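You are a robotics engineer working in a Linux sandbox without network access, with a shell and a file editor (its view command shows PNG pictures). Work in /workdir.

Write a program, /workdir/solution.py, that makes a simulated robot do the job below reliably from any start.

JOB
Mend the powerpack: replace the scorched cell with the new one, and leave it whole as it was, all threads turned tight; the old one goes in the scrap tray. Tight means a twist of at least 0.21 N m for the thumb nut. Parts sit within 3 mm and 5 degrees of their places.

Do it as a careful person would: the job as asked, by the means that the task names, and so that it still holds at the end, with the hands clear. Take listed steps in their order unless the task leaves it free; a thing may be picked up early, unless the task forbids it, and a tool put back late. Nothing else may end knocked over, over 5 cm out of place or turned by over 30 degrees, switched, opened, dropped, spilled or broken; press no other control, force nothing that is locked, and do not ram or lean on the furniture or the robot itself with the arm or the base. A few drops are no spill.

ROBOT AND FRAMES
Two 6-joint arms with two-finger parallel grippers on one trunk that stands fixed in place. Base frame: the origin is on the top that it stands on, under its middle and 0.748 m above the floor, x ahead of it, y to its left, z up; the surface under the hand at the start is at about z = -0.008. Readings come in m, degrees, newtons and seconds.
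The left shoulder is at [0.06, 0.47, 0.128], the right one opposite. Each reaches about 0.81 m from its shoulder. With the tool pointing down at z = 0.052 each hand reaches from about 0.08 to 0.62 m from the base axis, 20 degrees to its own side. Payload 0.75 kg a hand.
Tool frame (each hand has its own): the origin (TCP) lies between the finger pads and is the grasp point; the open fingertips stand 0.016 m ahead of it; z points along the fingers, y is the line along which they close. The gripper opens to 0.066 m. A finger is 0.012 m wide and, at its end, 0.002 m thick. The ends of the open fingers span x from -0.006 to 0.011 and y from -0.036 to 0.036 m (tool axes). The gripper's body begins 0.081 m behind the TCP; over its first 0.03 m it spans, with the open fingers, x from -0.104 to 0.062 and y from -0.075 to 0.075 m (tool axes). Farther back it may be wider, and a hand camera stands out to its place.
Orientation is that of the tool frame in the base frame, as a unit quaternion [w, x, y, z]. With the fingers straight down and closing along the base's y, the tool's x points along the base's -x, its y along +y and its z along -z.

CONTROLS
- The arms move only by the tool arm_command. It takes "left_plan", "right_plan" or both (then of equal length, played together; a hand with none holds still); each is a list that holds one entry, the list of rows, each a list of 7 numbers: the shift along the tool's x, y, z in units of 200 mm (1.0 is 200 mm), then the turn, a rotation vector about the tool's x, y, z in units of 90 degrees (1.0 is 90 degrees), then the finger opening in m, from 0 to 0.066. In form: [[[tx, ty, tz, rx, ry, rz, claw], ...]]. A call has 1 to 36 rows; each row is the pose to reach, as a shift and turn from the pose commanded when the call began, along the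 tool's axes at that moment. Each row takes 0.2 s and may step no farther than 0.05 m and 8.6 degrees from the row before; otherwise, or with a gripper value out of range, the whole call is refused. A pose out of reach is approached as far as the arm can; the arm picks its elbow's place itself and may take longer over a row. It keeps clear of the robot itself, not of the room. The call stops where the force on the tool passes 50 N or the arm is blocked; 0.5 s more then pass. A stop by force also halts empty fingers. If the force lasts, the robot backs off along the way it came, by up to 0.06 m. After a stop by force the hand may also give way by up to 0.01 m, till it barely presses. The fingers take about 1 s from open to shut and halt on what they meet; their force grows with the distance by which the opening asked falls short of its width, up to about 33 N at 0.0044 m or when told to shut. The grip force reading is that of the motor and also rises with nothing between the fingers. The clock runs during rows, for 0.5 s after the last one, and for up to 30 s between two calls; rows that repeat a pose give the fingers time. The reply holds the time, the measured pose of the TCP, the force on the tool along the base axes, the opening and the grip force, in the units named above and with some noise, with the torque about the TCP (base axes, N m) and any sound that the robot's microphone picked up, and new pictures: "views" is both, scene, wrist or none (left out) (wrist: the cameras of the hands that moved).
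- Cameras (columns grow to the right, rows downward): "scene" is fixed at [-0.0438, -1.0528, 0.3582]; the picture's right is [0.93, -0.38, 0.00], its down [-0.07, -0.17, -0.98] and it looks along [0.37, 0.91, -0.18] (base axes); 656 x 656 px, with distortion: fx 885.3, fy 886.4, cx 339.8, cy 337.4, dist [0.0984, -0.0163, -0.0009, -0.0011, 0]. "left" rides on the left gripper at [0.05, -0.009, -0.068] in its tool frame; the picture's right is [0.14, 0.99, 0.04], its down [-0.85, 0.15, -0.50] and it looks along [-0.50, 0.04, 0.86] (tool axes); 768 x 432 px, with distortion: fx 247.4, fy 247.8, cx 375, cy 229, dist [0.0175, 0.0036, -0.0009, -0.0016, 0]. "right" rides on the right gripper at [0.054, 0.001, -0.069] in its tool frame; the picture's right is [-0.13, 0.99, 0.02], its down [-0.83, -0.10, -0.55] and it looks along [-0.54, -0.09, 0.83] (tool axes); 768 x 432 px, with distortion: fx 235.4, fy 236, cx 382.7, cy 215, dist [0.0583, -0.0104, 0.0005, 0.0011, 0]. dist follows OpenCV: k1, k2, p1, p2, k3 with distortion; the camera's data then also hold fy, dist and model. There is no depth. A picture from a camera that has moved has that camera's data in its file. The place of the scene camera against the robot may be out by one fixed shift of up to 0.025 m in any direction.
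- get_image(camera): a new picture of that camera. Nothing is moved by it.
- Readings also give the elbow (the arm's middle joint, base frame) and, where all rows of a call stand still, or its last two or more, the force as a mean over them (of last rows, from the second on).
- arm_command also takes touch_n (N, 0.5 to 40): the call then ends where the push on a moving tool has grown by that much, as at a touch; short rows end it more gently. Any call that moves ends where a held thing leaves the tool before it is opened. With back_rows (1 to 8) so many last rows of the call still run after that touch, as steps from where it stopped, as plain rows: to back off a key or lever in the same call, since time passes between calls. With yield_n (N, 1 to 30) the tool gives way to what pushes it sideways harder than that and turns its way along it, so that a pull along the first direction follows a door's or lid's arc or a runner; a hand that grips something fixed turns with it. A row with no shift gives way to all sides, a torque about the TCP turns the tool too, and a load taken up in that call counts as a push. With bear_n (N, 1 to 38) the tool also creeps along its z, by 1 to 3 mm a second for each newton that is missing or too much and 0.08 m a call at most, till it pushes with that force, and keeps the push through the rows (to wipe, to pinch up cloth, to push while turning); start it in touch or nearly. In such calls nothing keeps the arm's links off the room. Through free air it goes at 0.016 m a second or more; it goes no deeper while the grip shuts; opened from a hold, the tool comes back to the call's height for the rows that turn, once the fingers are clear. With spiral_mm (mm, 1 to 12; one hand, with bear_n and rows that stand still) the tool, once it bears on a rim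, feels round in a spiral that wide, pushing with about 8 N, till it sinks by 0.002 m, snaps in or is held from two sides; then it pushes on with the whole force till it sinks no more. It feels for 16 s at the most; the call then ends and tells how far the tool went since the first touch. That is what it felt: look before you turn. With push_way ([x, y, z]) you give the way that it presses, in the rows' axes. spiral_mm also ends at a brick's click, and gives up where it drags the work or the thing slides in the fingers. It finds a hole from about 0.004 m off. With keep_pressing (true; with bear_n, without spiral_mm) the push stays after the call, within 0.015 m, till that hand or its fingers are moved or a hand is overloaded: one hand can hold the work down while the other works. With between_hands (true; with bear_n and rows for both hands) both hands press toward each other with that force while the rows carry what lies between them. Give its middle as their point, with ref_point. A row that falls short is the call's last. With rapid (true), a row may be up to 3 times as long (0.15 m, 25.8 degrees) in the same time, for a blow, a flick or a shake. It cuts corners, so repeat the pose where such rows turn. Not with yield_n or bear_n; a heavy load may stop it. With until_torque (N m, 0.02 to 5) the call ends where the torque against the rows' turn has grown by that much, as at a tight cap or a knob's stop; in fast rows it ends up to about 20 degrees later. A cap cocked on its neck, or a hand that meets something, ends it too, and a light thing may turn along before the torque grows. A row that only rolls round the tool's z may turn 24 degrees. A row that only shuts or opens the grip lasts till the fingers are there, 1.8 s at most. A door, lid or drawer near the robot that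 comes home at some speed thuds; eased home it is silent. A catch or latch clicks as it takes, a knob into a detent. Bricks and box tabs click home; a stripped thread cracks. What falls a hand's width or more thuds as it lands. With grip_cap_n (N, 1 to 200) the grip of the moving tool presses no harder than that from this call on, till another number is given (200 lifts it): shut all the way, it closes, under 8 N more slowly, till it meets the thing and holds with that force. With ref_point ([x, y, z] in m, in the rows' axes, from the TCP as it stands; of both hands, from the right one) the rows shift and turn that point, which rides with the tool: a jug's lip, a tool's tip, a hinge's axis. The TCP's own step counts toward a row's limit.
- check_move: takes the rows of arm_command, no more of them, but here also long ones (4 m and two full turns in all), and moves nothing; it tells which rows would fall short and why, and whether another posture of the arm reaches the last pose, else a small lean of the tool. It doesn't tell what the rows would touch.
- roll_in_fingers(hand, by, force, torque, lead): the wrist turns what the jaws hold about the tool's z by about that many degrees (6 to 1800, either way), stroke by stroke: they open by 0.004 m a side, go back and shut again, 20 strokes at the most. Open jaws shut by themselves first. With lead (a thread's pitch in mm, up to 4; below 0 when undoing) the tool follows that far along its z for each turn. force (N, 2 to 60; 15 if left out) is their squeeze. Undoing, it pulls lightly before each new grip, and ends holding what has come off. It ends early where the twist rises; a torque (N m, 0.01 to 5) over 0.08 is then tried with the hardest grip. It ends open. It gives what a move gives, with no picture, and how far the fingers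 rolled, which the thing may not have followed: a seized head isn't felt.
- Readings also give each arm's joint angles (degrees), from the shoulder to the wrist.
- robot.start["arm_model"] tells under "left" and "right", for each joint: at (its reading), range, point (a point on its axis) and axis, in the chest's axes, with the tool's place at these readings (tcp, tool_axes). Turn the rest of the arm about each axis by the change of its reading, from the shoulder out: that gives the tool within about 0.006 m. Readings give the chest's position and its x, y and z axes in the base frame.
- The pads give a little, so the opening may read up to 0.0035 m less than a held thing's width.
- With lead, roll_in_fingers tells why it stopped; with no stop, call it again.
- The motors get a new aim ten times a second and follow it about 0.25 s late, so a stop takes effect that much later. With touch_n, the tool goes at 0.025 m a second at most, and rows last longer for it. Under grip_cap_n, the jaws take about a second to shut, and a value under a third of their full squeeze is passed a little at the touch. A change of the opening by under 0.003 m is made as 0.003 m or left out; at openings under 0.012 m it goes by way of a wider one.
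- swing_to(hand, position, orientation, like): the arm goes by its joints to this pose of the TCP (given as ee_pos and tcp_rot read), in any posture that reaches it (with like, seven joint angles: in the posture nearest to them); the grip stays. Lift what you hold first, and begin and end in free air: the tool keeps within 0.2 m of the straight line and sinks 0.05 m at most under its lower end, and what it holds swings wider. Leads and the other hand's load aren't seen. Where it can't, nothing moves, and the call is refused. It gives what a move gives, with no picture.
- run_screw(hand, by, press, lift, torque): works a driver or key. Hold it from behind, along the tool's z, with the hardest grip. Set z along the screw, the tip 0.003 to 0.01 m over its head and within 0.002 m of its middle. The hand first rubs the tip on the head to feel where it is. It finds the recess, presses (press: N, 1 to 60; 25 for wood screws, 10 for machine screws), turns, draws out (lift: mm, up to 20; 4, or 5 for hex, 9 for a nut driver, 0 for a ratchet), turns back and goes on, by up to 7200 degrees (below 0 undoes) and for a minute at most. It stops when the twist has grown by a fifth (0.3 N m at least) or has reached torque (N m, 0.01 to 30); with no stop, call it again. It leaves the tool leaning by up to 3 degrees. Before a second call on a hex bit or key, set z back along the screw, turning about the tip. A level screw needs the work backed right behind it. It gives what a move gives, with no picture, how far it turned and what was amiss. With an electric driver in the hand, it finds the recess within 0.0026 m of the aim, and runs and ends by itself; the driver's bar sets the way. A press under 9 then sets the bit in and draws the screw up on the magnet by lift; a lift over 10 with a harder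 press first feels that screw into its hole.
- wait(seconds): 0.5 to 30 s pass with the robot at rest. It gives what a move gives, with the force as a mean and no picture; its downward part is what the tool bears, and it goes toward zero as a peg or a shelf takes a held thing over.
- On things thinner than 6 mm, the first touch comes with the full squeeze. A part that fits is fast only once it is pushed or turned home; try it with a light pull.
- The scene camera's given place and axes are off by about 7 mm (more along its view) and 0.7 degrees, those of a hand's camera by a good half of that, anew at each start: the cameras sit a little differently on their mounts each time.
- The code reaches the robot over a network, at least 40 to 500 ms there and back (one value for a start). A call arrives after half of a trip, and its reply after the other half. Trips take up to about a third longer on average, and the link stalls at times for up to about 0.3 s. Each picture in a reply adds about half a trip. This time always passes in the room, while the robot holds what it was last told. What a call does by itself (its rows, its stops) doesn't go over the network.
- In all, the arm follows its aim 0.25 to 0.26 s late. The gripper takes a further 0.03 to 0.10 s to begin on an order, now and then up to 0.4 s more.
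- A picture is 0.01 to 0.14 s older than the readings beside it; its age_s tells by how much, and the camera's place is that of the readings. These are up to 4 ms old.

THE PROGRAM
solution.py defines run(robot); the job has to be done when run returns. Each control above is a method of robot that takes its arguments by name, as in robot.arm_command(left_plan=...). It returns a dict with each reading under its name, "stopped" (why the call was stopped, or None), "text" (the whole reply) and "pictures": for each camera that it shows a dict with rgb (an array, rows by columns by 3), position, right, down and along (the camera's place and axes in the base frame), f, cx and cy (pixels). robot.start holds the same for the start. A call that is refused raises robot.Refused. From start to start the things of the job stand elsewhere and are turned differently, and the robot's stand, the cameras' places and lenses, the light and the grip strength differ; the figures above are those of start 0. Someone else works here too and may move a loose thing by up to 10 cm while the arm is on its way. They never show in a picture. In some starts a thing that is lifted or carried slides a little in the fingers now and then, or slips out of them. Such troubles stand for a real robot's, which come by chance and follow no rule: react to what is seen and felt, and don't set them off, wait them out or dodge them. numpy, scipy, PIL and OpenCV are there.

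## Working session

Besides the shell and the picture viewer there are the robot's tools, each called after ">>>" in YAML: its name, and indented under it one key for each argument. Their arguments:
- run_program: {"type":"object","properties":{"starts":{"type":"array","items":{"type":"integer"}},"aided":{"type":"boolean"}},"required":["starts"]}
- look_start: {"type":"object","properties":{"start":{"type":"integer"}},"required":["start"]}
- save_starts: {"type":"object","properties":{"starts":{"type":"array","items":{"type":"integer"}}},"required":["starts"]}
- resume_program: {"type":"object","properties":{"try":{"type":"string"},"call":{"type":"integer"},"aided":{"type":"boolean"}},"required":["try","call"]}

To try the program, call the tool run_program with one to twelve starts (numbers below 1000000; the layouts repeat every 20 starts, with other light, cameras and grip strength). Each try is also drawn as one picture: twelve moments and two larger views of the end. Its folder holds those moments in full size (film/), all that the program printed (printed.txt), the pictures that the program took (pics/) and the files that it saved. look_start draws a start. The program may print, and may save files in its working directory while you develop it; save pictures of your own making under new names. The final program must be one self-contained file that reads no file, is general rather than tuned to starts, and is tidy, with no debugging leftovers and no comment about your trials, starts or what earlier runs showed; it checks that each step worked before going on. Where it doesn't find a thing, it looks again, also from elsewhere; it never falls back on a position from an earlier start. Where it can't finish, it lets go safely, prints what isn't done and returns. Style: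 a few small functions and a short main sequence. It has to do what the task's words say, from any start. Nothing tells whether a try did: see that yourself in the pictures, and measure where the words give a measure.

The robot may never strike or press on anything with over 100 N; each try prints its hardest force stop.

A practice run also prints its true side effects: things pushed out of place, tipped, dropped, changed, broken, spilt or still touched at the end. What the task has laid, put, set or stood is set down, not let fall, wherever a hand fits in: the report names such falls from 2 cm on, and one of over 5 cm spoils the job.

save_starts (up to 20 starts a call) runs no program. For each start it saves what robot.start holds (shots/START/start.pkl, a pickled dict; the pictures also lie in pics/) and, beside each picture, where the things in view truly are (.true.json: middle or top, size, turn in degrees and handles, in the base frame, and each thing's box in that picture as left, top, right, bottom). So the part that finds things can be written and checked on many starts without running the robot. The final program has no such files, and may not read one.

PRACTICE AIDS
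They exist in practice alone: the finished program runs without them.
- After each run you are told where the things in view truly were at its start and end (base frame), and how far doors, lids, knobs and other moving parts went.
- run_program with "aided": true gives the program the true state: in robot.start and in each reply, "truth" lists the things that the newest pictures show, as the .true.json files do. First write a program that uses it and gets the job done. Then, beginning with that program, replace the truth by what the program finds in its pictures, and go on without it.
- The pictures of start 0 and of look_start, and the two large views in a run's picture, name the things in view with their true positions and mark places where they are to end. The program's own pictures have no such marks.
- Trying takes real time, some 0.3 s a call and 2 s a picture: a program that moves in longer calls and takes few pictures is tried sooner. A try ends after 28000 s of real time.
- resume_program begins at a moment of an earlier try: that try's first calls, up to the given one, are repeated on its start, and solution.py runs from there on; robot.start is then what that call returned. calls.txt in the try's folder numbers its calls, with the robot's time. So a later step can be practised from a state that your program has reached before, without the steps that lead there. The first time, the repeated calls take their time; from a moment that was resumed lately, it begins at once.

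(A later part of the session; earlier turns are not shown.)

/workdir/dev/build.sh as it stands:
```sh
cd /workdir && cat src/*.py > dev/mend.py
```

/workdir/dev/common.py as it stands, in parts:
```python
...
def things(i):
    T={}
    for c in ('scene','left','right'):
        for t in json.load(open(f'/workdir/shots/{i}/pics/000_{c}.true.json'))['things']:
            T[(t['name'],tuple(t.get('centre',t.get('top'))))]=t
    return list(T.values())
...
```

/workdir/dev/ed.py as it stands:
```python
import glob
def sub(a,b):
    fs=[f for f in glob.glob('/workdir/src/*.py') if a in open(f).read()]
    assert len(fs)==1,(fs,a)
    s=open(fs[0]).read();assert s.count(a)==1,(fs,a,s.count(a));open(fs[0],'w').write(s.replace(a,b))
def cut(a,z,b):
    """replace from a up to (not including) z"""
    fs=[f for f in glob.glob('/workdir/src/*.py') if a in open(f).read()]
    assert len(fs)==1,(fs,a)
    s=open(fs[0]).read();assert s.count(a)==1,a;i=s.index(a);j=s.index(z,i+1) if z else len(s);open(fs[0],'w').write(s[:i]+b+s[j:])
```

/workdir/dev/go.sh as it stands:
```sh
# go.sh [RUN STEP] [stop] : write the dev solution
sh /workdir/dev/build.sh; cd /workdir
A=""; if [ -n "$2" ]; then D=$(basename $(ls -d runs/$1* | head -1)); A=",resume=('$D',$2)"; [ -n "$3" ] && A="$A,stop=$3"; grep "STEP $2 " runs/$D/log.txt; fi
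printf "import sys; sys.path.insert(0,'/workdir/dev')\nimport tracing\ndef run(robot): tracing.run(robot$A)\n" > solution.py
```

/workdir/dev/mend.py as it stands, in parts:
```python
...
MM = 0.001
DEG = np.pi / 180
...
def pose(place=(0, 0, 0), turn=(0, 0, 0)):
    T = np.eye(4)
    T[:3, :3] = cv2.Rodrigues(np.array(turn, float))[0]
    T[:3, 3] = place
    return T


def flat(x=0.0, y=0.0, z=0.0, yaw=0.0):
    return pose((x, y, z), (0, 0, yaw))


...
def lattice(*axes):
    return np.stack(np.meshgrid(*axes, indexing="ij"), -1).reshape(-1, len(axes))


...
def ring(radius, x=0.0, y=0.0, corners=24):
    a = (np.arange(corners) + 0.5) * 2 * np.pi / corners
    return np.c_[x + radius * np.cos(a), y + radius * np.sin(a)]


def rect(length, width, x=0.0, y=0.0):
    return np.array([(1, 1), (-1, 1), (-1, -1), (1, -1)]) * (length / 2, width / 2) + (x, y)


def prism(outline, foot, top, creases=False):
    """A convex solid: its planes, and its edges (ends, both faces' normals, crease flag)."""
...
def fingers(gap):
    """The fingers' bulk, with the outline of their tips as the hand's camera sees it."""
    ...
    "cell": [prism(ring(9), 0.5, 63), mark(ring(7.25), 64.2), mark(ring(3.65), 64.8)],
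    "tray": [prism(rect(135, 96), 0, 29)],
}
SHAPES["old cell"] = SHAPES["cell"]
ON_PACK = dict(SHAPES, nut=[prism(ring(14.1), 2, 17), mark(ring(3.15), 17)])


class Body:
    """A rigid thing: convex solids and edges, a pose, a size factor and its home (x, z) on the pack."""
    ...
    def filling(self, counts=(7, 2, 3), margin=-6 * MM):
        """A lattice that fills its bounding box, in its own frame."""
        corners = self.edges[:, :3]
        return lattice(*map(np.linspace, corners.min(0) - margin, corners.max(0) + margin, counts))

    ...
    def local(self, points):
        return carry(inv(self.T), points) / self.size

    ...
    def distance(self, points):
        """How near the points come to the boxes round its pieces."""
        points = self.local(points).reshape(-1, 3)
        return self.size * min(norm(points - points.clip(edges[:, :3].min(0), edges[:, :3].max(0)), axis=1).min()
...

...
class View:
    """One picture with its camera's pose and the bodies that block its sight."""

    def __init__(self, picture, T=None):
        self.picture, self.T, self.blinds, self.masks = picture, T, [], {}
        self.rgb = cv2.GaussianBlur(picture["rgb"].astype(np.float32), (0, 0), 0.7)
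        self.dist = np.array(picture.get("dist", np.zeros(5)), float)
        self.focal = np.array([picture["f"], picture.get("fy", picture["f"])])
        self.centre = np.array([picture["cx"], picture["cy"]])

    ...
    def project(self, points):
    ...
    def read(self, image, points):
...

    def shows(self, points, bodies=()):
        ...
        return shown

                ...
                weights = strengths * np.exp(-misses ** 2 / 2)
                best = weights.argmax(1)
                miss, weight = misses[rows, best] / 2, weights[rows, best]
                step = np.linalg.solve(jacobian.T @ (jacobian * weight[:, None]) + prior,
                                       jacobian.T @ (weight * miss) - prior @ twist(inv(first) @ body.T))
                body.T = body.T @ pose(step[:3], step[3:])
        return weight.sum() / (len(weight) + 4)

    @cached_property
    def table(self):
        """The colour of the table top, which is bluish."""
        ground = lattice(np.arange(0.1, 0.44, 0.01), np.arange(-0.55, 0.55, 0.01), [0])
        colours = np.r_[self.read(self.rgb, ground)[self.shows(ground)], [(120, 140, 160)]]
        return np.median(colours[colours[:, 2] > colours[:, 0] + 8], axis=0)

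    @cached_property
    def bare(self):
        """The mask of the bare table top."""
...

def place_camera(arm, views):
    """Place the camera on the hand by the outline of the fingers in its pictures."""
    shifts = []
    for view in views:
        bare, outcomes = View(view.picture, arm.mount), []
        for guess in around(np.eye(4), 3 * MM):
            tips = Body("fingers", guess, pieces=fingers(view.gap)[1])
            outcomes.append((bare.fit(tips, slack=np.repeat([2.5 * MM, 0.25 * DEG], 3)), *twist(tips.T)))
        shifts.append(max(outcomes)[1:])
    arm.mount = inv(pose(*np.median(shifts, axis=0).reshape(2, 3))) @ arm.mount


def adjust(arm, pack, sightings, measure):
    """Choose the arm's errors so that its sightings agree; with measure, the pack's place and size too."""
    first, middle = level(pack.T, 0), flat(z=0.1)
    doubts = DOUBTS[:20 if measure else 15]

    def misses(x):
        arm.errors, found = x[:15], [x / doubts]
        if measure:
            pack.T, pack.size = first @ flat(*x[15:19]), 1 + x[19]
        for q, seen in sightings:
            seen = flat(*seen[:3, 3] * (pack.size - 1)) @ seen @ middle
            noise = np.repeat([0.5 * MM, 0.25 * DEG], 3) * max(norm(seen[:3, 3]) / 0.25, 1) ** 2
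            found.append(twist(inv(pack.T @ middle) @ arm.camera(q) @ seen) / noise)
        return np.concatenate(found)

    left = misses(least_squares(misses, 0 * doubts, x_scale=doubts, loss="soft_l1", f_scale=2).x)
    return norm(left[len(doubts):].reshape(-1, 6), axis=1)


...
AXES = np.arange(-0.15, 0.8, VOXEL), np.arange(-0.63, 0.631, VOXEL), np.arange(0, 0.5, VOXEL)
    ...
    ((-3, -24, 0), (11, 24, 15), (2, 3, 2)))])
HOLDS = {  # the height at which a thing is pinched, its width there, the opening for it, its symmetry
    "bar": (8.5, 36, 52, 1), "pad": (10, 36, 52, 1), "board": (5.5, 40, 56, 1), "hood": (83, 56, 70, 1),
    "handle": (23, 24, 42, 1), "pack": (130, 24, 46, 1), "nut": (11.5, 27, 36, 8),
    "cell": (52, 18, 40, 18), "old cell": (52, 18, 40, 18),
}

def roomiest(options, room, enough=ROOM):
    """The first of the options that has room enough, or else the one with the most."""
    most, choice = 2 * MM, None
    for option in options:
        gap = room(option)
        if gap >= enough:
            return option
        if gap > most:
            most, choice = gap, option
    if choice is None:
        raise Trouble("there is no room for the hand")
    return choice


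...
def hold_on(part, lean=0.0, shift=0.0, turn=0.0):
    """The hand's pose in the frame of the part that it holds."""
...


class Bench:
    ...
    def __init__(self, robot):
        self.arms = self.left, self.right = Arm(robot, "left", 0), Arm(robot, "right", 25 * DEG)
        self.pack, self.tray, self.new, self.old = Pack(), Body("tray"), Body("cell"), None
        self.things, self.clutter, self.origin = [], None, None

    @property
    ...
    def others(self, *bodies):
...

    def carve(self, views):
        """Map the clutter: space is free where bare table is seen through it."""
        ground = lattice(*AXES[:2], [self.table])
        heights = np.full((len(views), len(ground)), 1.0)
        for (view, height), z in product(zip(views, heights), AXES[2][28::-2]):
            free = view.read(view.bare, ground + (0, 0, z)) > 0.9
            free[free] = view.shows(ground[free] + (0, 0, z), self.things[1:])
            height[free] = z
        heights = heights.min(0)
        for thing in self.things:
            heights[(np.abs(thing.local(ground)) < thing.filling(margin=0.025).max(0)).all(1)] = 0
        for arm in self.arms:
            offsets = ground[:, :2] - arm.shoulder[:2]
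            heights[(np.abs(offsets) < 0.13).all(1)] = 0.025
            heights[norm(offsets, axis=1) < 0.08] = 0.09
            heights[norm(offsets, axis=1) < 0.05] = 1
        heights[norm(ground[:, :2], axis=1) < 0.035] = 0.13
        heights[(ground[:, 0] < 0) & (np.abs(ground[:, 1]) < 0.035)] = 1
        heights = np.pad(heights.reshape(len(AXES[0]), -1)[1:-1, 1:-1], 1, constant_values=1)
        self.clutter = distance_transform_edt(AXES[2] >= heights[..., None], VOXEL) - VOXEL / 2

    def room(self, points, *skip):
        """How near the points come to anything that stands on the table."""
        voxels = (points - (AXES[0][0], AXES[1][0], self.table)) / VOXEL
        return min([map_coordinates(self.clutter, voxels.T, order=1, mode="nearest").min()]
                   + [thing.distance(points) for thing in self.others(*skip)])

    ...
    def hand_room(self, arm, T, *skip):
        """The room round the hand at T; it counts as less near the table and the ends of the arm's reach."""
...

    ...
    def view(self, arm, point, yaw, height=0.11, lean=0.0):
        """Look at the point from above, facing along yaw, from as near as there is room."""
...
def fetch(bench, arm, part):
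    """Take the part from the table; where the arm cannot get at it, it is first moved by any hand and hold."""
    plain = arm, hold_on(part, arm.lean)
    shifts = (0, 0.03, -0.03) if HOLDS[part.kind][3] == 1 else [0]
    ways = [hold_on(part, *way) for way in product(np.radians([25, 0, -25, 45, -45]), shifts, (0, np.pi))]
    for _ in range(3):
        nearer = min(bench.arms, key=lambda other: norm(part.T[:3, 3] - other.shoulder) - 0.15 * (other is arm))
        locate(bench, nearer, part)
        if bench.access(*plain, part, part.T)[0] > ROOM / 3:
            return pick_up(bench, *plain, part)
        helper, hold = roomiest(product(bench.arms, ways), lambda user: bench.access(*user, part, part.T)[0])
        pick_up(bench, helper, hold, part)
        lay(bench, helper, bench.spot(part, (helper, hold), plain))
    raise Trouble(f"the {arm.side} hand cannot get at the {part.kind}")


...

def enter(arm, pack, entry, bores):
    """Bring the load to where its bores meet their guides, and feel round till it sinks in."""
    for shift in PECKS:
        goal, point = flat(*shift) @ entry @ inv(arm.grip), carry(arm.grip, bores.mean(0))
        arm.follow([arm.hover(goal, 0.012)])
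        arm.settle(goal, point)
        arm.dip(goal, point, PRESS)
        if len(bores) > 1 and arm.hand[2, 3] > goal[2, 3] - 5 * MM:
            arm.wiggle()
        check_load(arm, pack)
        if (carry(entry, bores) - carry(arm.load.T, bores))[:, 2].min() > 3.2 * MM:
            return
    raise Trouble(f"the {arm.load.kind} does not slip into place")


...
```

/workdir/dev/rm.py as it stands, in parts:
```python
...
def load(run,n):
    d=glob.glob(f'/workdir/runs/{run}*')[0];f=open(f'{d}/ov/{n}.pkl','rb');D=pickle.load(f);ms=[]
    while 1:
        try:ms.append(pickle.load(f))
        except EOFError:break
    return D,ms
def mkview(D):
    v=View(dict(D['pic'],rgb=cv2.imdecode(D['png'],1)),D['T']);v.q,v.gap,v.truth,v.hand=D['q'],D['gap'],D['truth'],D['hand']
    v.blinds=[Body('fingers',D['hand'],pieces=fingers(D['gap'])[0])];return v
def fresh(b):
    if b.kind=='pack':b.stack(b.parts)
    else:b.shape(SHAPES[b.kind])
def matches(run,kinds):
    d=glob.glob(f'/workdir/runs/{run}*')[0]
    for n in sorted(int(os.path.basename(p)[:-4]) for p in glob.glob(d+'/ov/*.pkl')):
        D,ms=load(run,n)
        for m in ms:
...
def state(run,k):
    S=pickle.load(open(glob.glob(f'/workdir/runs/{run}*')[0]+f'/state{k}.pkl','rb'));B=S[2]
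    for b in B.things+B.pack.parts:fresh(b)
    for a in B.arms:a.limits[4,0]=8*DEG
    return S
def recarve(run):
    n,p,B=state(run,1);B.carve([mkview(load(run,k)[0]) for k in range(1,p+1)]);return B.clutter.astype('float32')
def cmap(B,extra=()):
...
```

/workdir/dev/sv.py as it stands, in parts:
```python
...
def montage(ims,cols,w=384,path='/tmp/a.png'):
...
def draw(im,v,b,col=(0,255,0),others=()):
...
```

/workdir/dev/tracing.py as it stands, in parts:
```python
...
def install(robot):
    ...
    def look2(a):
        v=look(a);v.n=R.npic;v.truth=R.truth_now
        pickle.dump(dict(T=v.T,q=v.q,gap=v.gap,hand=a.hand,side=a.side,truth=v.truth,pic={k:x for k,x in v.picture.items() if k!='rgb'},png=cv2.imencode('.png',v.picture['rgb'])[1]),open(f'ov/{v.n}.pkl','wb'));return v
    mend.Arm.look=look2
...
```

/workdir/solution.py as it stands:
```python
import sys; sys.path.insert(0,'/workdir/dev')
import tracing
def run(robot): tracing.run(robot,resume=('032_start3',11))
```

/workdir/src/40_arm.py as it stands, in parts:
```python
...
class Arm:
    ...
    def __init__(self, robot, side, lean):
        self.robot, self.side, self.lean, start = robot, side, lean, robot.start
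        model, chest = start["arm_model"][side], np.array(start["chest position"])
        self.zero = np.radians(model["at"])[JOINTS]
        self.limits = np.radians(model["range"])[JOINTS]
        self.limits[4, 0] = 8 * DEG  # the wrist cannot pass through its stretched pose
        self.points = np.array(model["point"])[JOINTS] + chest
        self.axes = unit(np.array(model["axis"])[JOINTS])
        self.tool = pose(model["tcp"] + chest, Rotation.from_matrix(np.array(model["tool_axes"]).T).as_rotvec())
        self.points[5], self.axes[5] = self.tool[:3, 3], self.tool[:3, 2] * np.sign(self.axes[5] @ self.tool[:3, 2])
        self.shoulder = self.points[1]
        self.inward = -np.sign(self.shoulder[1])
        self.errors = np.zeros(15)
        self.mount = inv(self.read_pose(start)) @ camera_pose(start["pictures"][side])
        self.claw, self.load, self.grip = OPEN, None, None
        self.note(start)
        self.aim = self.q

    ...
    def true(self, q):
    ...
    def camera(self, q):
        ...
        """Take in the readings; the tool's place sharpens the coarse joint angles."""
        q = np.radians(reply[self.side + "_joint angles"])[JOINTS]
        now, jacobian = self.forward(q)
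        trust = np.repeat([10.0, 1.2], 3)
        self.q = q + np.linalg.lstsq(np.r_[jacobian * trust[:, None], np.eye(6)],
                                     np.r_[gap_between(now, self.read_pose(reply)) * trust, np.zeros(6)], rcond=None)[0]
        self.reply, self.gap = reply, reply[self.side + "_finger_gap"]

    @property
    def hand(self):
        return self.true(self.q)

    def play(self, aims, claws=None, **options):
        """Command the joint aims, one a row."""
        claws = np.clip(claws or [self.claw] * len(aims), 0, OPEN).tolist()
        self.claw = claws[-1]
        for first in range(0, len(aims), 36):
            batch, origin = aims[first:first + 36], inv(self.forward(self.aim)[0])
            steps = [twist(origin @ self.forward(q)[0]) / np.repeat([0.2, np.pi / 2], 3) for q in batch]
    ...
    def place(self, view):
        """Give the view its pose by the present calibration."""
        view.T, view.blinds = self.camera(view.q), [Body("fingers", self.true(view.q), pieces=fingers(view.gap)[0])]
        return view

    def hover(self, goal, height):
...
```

View /tmp/a.png

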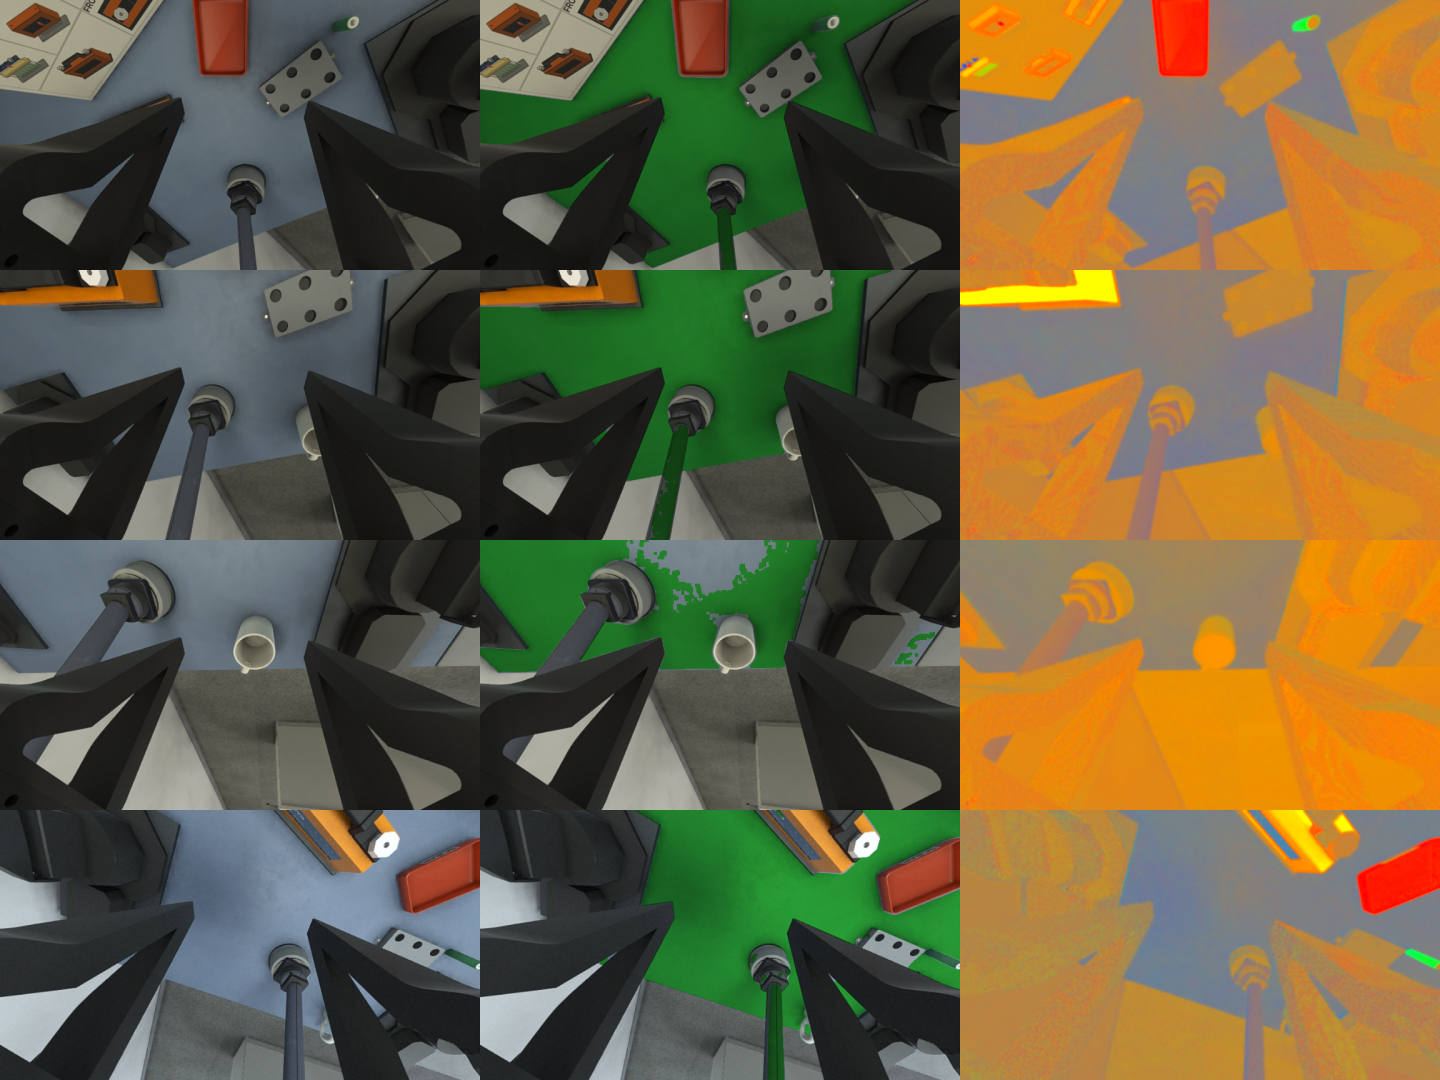

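```bash
cd /workdir/dev; python - <<'E'
from rm import *
print([mkview(load('032',n)[0]).table.round().tolist() for n in list(range(11,30))+[33,45,77,106]])
from ed import *
cut('''    @cached_property
    def table(self):''','''    @cached_property
    def bare''','')
sub('''        self.picture, self.T, self.blinds, self.masks = picture, T, [], {}''','''        self.picture, self.T, self.table, self.blinds, self.masks = picture, T, None, [], {}''')
sub('''    """One picture with its camera's pose and the bodies that block its sight."""''','''    """One picture with its camera's pose, the table's colour in it and the bodies that block its sight."""''')
sub('''        self.errors = np.zeros(15)
''','''        self.errors, self.table_colour = np.zeros(15), None
''')
cut('''        view.T, view.blinds = self.camera(view.q)''','''        return view
''','''        view.T, view.table = self.camera(view.q), self.table_colour
        view.blinds = [Body("fingers", self.true(view.q), pieces=fingers(view.gap)[0])]
''')
sub('''def adjust(arm, pack''','''def table_colour(views):
    """The colour of the table top, which is bluish."""
    ground = lattice(np.arange(0.2, 0.44, 0.01), np.arange(-0.55, 0.55, 0.01), [0])
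    colours = np.vstack([view.read(view.rgb, ground)[view.shows(ground)] for view in views])
    blueness = (colours[:, 2] + 5) / (colours[:, 0] + 5)
    return np.median(colours[blueness > np.quantile(blueness, 0.25)], axis=0)


def adjust(arm, pack''')
sub('''    place_camera(arm, views)
''','''    place_camera(arm, views)
    arm.table_colour = table_colour(views)
''')
sub("shifts = (0, 0.03, -0.03) if HOLDS[part.kind][3] == 1 else [0]","shifts = np.unique(np.linspace(-1, 1, 5) * HOLDS[part.kind][4] * MM)")
sub("product(np.radians([25, 0, -25, 45, -45]), shifts, (0, np.pi))]","product(np.radians([25, 0, -25, 45, -45]), shifts, (0, np.pi))]\n    ways.sort(key=lambda hold: round(abs(hold[0, 3]) / 0.025))")
cut("HOLDS = {","def roomiest",'''HOLDS = {  # the height at which a thing is pinched, its width there, the opening, its symmetry, the play along it
    "bar": (8.5, 36, 52, 1, 65), "pad": (10, 36, 52, 1, 65), "board": (5.5, 40, 56, 1, 65),
    "hood": (83, 56, 70, 1, 40), "handle": (23, 24, 42, 1, 46), "pack": (130, 24, 46, 1, 0),
    "nut": (11.5, 27, 36, 8, 0), "cell": (52, 18, 40, 18, 0), "old cell": (52, 18, 40, 18, 0),
}


''')
sub("roomiest(product(bench.arms, ways), lambda user:","roomiest([(other, way) for way in ways for other in bench.arms],\n                                lambda user:")
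s=open('rm.py').read()
s=s.replace("    return D,ms\n","    D['run']=run;return D,ms\n").replace("pieces=fingers(D['gap'])[0])];return v","""pieces=fingers(D['gap'])[0])]
    if tab:
        key=D['run'],D['side']
        if 'table' not in D and key not in TAB:
            r={'030':'028','033':'032'}.get(D['run'],D['run']);TAB[key]=table_colour([mkview(d,0) for d,_ in[load(r,n) for n in range(1,19)] if d['side']==D['side']])
        v.table=D['table'] if 'table' in D else TAB[key]
    return v
TAB={}""").replace("def mkview(D):","def mkview(D,tab=1):")
open('rm.py','w').write(s)
s=open('tracing.py').read();open('tracing.py','w').write(s.replace("dict(T=v.T,","dict(table=v.table,T=v.T,"))
s=open('rm.py').read();open('rm.py','w').write(s.replace("'table' not in D","D.get('table') is None").replace("D['table'] if 'table' in D else TAB[key]","TAB[key] if D.get('table') is None else D['table']"))
E
sh build.sh; python - <<'E'
from rm import *
n,p,B=state('032',11);a=B.left;B.clutter=recarve('032');print(TAB)
for a in B.arms:a.table_colour=TAB['032',a.side]
pickle.dump((n,p,B),open('/workdir/runs/032_start3/state11.pkl','wb'))
bar=B.things[8];bar.T=flat(.069,.021,-.01,-84*DEG)
for lean in(0,25,-25):
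  print(lean,[(round(B.hand_room(B.left,H,bar)*1e3),round(B.hand_room(B.right,H2,bar)*1e3)) for sh in(0,.03,-.03,.065,-.065) for H,H2 in[(bar.T@hold_on(bar,lean*DEG,sh),bar.T@hold_on(bar,lean*DEG,sh,np.pi))]])
montage([cmap(B)],1,760)
E
sh go.sh 032 11
```

```text
[[116.0, 135.0, 154.0], [118.0, 137.0, 157.0], [122.0, 143.0, 164.0], [103.0, 120.0, 139.0], [119.0, 139.0, 159.0], [114.0, 133.0, 153.0], [123.0, 144.0, 164.0], [107.0, 125.0, 146.0], [124.0, 144.0, 167.0], [116.0, 135.0, 155.0], [112.0, 131.0, 152.0], [90.0, 108.0, 128.0], [83.0, 99.0, 118.0], [91.0, 109.0, 129.0], [89.0, 106.0, 125.0], [119.0, 138.0, 161.0], [121.0, 141.0, 162.0], [106.0, 125.0, 144.0], [106.0, 126.0, 147.0], [97.0, 115.0, 135.0], [120.0, 139.0, 162.0], [107.0, 126.0, 147.0], [123.0, 143.0, 164.0]]
{('032', 'right'): array([ 98.9, 111. , 118.7], dtype=float32), ('032', 'left'): array([111. , 129.9, 150.3], dtype=float32)}
0 [(-5, -5), (-5, -5), (-5, -5), (-5, -5), (14, 21)]
25 [(-5, -5), (-5, -5), (7, -5), (-5, 14), (0, -5)]
-25 [(-5, 0), (-5, -5), (-5, 0), (0, -5), (-5, 0)]
[427 p104]  === STEP 11 put_on bar t1215 cpu82
```

View /tmp/a.png

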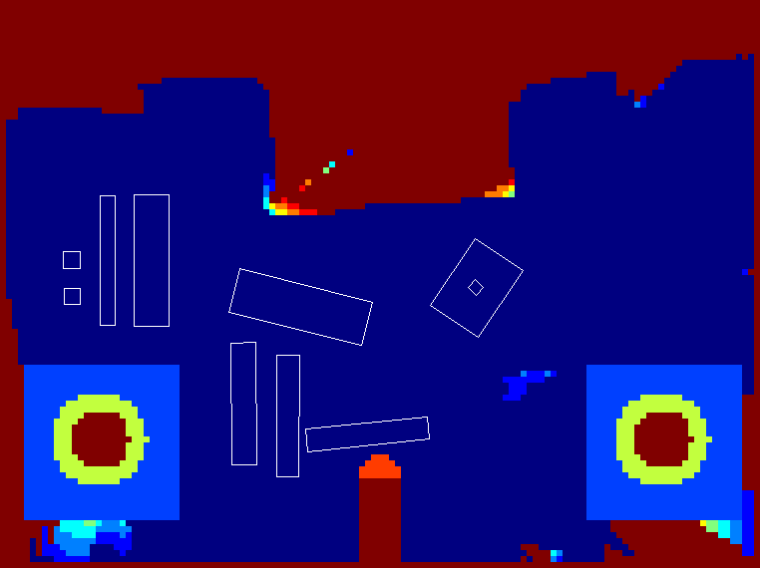

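```bash
cd /workdir/dev; python - <<'E'
from rm import *
ims=[]
for n in range(1,30):
    v=mkview(load('032',n)[0]);P=np.array([(-.11,-.235,0),(-.014,0,0),(.16,-.25,-.005)])
    f=(v.read(v.bare,P)>.9)&v.shows(P)
    if f.any():
        print(n,f,v.project(P),v.dist);im=(v.picture['rgb']*(1-.5*v.bare[...,None]*np.array([1,0,1]))).astype('uint8')
        for x,y in v.project(P).clip(-99,999):cv2.circle(im,(int(x),int(y)),5,(255,0,0),2)
        ims.append(im)
montage(ims[:4],2,600)
E
```

```text
6 [False  True False] [[394.5 174.3]
 [221.  104.1]
 [421.7 -90.2]] [ 0. -0.  0.  0.  0.]
16 [False  True False] [[673.5 219.8]
 [569.2 150.7]
 [848.6  37.4]] [ 0. -0. -0. -0.  0.]
```

View /tmp/a.png

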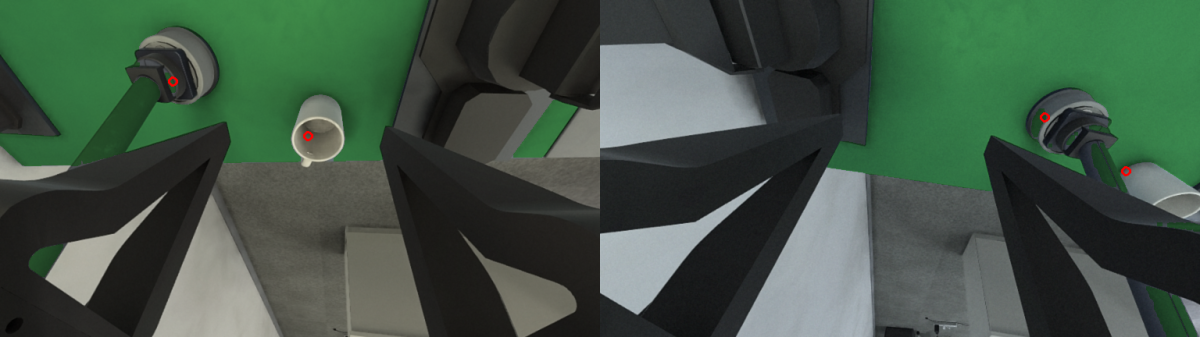

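```bash
cd /workdir/dev; python - <<'E'
from ed import *
sub('''    "tray": [prism(rect(135, 96), 0, 29)],
''','''    "tray": [prism(rect(135, 96), 0, 29)],
    "mast": [prism(ring(48), -10, 50), prism(ring(30), 50, 120)]
            + [prism(rect(80, 60, 45 - 0.58 * z), z, z + 50) for z in range(120, 450, 50)],
    "arm's foot": [prism(rect(320, 215, -50), -10, 15), prism(ring(75), 15, 80), prism(ring(50), 80, 300)],
''')
cut('''        heights = heights.min(0)''','''        heights = np.pad(heights''','''        heights = np.sort(heights, axis=0)[1]
        for thing in self.things + self.fixtures[1:]:
            box = thing.filling((2, 2, 2), 0.025)
            heights[((thing.local(ground) > box[0]) & (thing.local(ground) < box[-1])).all(1)] = 0
''')
sub("self.things[1:])","self.things[1:] + self.fixtures[:1])")
sub("space is free where bare table is seen through it","space is free where two views show bare table through it")
sub('''        self.things, self.clutter, self.origin = [], None, None
''','''        self.fixtures = [Body("mast")] + [Body("arm's foot", flat(*arm.shoulder[:2])) for arm in self.arms]
        self.things, self.clutter, self.origin = [], None, None
''')
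sub("[thing.distance(points) for thing in self.others(*skip)]","[thing.distance(points) for thing in self.others(*skip) + self.fixtures]")
s=open('rm.py').read();open('rm.py','w').write(s.replace("    return S\n","""    B.fixtures=[Body("mast")]+[Body("arm's foot",flat(*arm.shoulder[:2])) for arm in B.arms]\n    return S\n"""))
E
sh build.sh; python - <<'E'
from rm import *
ims=[]
n,p,B=state('028',1);B.clutter=recarve('028');ims.append(cmap(B))
n,p,B=state('032',11);a=B.left;B.clutter=recarve('032');ims.append(cmap(B))
pickle.dump((n,p,B),open('/workdir/runs/032_start3/state11.pkl','wb'))
bar=B.things[8];bar.T=flat(.069,.021,-.01,-84*DEG)
for lean in(0,25,-25):
  print(lean,[(round(B.hand_room(B.left,H,bar)*1e3),round(B.hand_room(B.right,H2,bar)*1e3)) for sh in(0,.03,-.03,.065,-.065) for H,H2 in[(bar.T@hold_on(bar,lean*DEG,sh),bar.T@hold_on(bar,lean*DEG,sh,np.pi))]])
for n in(6,16):
    v=mkview(load('032',n)[0]);im=v.picture['rgb'].copy()
    for f in B.fixtures:draw(im,v,f)
    ims.append(np.pad(im,((0,138),(0,0),(0,0))))
montage(ims,2,600)
E
sh go.sh 032 11
```

```text
0 [(-5, -5), (-5, -5), (-5, -5), (-4, -4), (7, 9)]
25 [(-5, -5), (-5, -5), (0, -5), (-5, 0), (0, -5)]
-25 [(-5, 0), (-5, -5), (-5, 0), (0, -5), (-5, 0)]
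[427 p104]  === STEP 11 put_on bar t1215 cpu82
```

View /tmp/a.png

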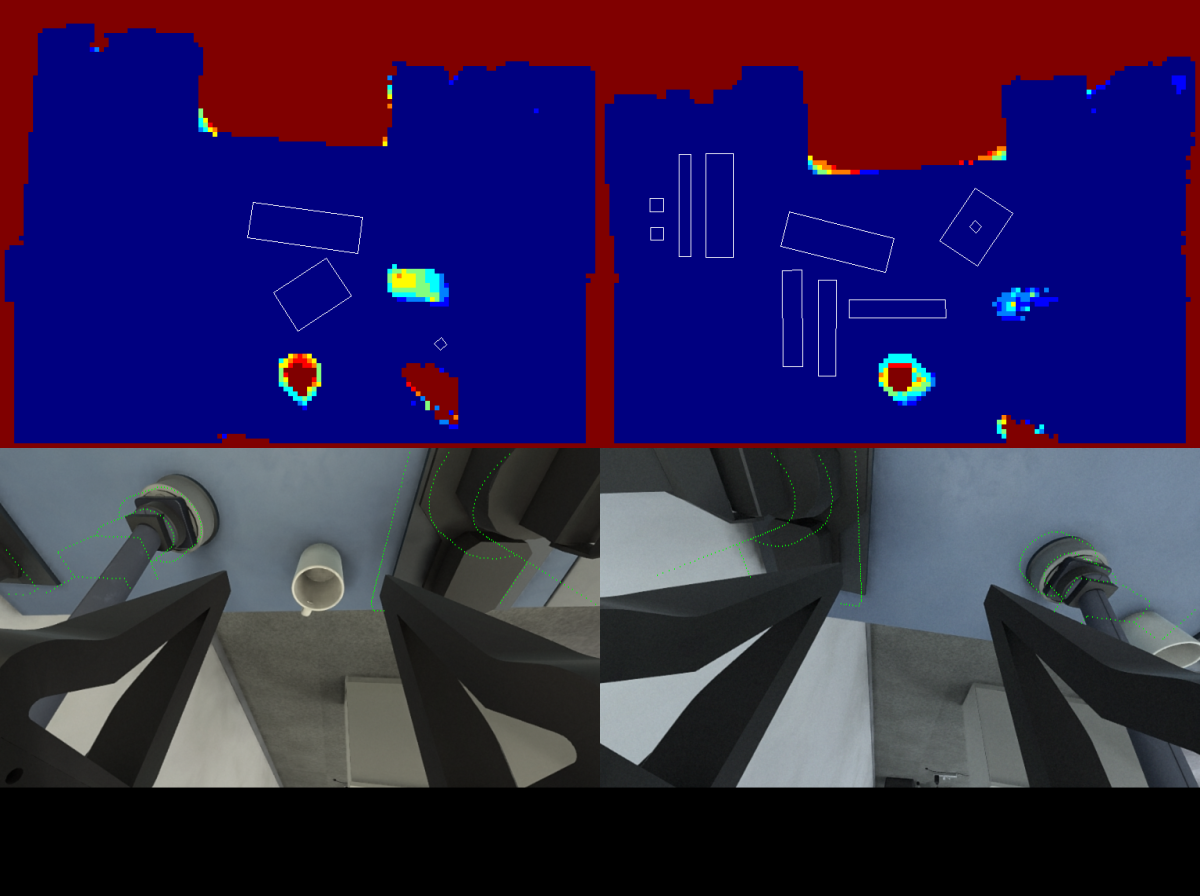

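```bash
cd /workdir/dev; python - <<'E'
from ed import *
sub("prism(rect(80, 60, 45 - 0.58 * z), z, z + 50)","prism(rect(100, 70, 65 - 0.8 * z), z, z + 50)")
cut('''        self.fixtures = [Body("mast")]''','''
    @property
    def table''','''        self.things, self.fixtures, self.clutter, self.origin = [], [], None, None
''')
sub('''        ground = lattice(*AXES[:2], [self.table])
''','''        feet = [flat(*(arm.shoulder + arm.errors[6:9])[:2]) for arm in self.arms]
        self.fixtures = [Body("mast", pose(self.right.errors[6:9] / 2))] + [Body("arm's foot", T) for T in feet]
        ground = lattice(*AXES[:2], [self.table])
''')
sub("self.things + self.fixtures[1:]","self.things + self.fixtures")
s=open('rm.py').read();open('rm.py','w').write(s.replace("""    B.fixtures=[Body("mast")]+[Body("arm's foot",flat(*arm.shoulder[:2])) for arm in B.arms]""","""    B.fixtures=[Body("mast",pose(B.right.errors[6:9]/2))]+[Body("arm's foot",flat(*(arm.shoulder+arm.errors[6:9])[:2])) for arm in B.arms]"""))
E
sh build.sh; python - <<'E'
from rm import *
n,p,B=state('032',11);a=B.left;B.clutter=recarve('032')
pickle.dump((n,p,B),open('/workdir/runs/032_start3/state11.pkl','wb'))
bar=B.things[8];bar.T=flat(.069,.021,-.01,-84*DEG)
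for lean in(0,25,-25):
  print(lean,[(round(B.hand_room(B.left,H,bar)*1e3),round(B.hand_room(B.right,H2,bar)*1e3)) for sh in(0,.03,-.03,.065,-.065) for H,H2 in[(bar.T@hold_on(bar,lean*DEG,sh),bar.T@hold_on(bar,lean*DEG,sh,np.pi))]])
E
sh go.sh 032 11
```

```text
0 [(0, 0), (0, 0), (0, 0), (0, 0), (15, 15)]
25 [(0, 0), (0, 0), (0, 0), (0, 0), (0, 0)]
-25 [(0, 0), (0, 0), (0, 0), (0, 0), (0, 0)]
[427 p104]  === STEP 11 put_on bar t1215 cpu82
```

>>> resume_program:
  try: "032_start3"
  call: 427
  aided: true

```text
start 3: the program crashed; ended at 1316 s after 45 calls; force stops 0; side effects: pack contact is still touched; picture: runs/034_start3/film.png
truly, at the start (base frame, m): powerpack base middle [0.294, 0.137, 0.058], turned -103.0 degrees; cell middle [0.22, -0.336, 0.024], turned 164.0 degrees; pack hood middle [0.294, 0.137, 0.052], turned -103.0 degrees; carrying handle middle [0.294, 0.137, 0.121], turned -103.0 degrees; thumb nut middle [0.314, 0.227, 0.121], turned -103.0 degrees; thumb nut middle [0.273, 0.048, 0.121], turned -126.0 degrees; pack scrap top [0.322, -0.155, -0.006], turned 146.0 degrees; leaflet middle [0.521, 0.004, 0.123], turned -84.0 degrees
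truly, at the end (base frame, m): powerpack base middle [0.293, 0.138, 0.058], turned -103.0 degrees; cell middle [0.308, 0.201, 0.034], turned -103.0 degrees; cell middle [0.302, 0.176, 0.034], turned -103.0 degrees; cell middle [0.296, 0.15, 0.034], turned -103.0 degrees; cell middle [0.29, 0.125, 0.034], turned 69.0 degrees; cell middle [0.284, 0.1, 0.034], turned -103.0 degrees; cell middle [0.278, 0.074, 0.034], turned -103.0 degrees; contact bar middle [0.291, 0.142, 0.158], turned -104.0 degrees; spacer pad middle [0.112, 0.157, -0.005], turned 1.0 degrees; charging board middle [0.131, 0.23, -0.003], turned 1.0 degrees; scorched cell middle [0.323, -0.152, 0.028], turned -70.0 degrees; pack scrap top [0.322, -0.155, -0.006], turned 146.0 degrees; leaflet middle [0.521, 0.004, 0.123], turned -84.0 degrees; scrap tray middle [0.322, -0.155, 0.005], turned 146.0 degrees
put on bar: the fingers do not get round the bar
Traceback (most recent call last):
  File "solution.py", line 3, in run
    def run(robot): tracing.run(robot,resume=('032_start3',11))
                    ~~~~~~~~~~~^^^^^^^^^^^^^^^^^^^^^^^^^^^^^^^^
  File "/workdir/dev/tracing.py", line 97, in run
    mend.run(R);log('END',f't{R.t:.0f} cpu{time.process_time():.0f}')
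    ~~~~~~~~^^^
  File "/workdir/dev/mend.py", line 1356, in run
    while steps and attempt(bench, *steps[0]):
                    ~~~~~~~^^^^^^^^^^^^^^^^^^
  File "/workdir/dev/tracing.py", line 95, in attempt
    log('=== STEP',k[0],step.__name__,*map(fmt,a),f't{R.t:.0f} cpu{time.process_time():.0f}');return att(bench,step,*a)
                                                                                                     ~~~^^^^^^^^^^^^^^^
  File "/workdir/dev/mend.py", line 1337, in attempt
    step(bench, *parts)
    ~~~~^^^^^^^^^^^^^^^
  File "/workdir/dev/mend.py", line 1318, in put_on
    mount(bench, part)
    ~~~~~^^^^^^^^^^^^^
  File "/workdir/dev/mend.py", line 1213, in mount
    enter(arm, entry, bores)
    ~~~~~^^^^^^^^^^^^^^^^^^^
  File "/workdir/dev/tracing.py", line 21, in g
    try:r=f(*a,**k)
          ~^^^^^^^^
TypeError: enter() missing 1 required positional argument: 'bores'
```

```bash
cd /workdir/dev; python - <<'E'
from ed import *
sub("    enter(arm, entry, bores)\n","    enter(arm, pack, entry, bores)\n")
E
sh go.sh 032 11; python -m pyflakes mend.py 2>&1 | head -3
```

```text
[427 p104]  === STEP 11 put_on bar t1215 cpu82
python3.13: No module named pyflakes
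```

>>> resume_program:
  try: "032_start3"
  call: 427
  aided: true

```text
start 3: the program ran to its end; ended at 2544 s after 425 calls; force stops 0; side effects: none; picture: runs/035_start3/film.png
truly, at the start (base frame, m): powerpack base middle [0.294, 0.137, 0.058], turned -103.0 degrees; cell middle [0.22, -0.336, 0.024], turned 164.0 degrees; pack hood middle [0.294, 0.137, 0.052], turned -103.0 degrees; carrying handle middle [0.294, 0.137, 0.121], turned -103.0 degrees; thumb nut middle [0.314, 0.227, 0.121], turned -103.0 degrees; thumb nut middle [0.273, 0.048, 0.121], turned -126.0 degrees; pack scrap top [0.322, -0.155, -0.006], turned 146.0 degrees; leaflet middle [0.521, 0.004, 0.123], turned -84.0 degrees
truly, at the end (base frame, m): powerpack base middle [0.241, 0.31, 0.058], turned -151.0 degrees; pack hood middle [0.24, 0.311, 0.052], turned -151.0 degrees; carrying handle middle [0.24, 0.31, 0.121], turned -151.0 degrees; thumb nut middle [0.321, 0.354, 0.12], turned -125.0 degrees; scorched cell middle [0.323, -0.152, 0.028], turned -70.0 degrees; pack scrap top [0.322, -0.155, -0.006], turned 146.0 degrees; leaflet middle [0.521, 0.004, 0.123], turned -84.0 degrees; scrap tray middle [0.322, -0.155, 0.005], turned 146.0 degrees
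put on bar: the fingers missed the bar
put on nut: the nut does not come tight
put on nut: the nut does not come tight
put on nut: stopped in row 11 (left hand): the arm was blocked (hand on something outside); the commanded pose is now the measured one
put on nut: stopped in row 16 (left hand): the arm was blocked (hand on something outside); the commanded pose is now the measured one
put on nut: the nut does not come tight
Not done: put on nut, put on nut, put pack back, clear hands
```

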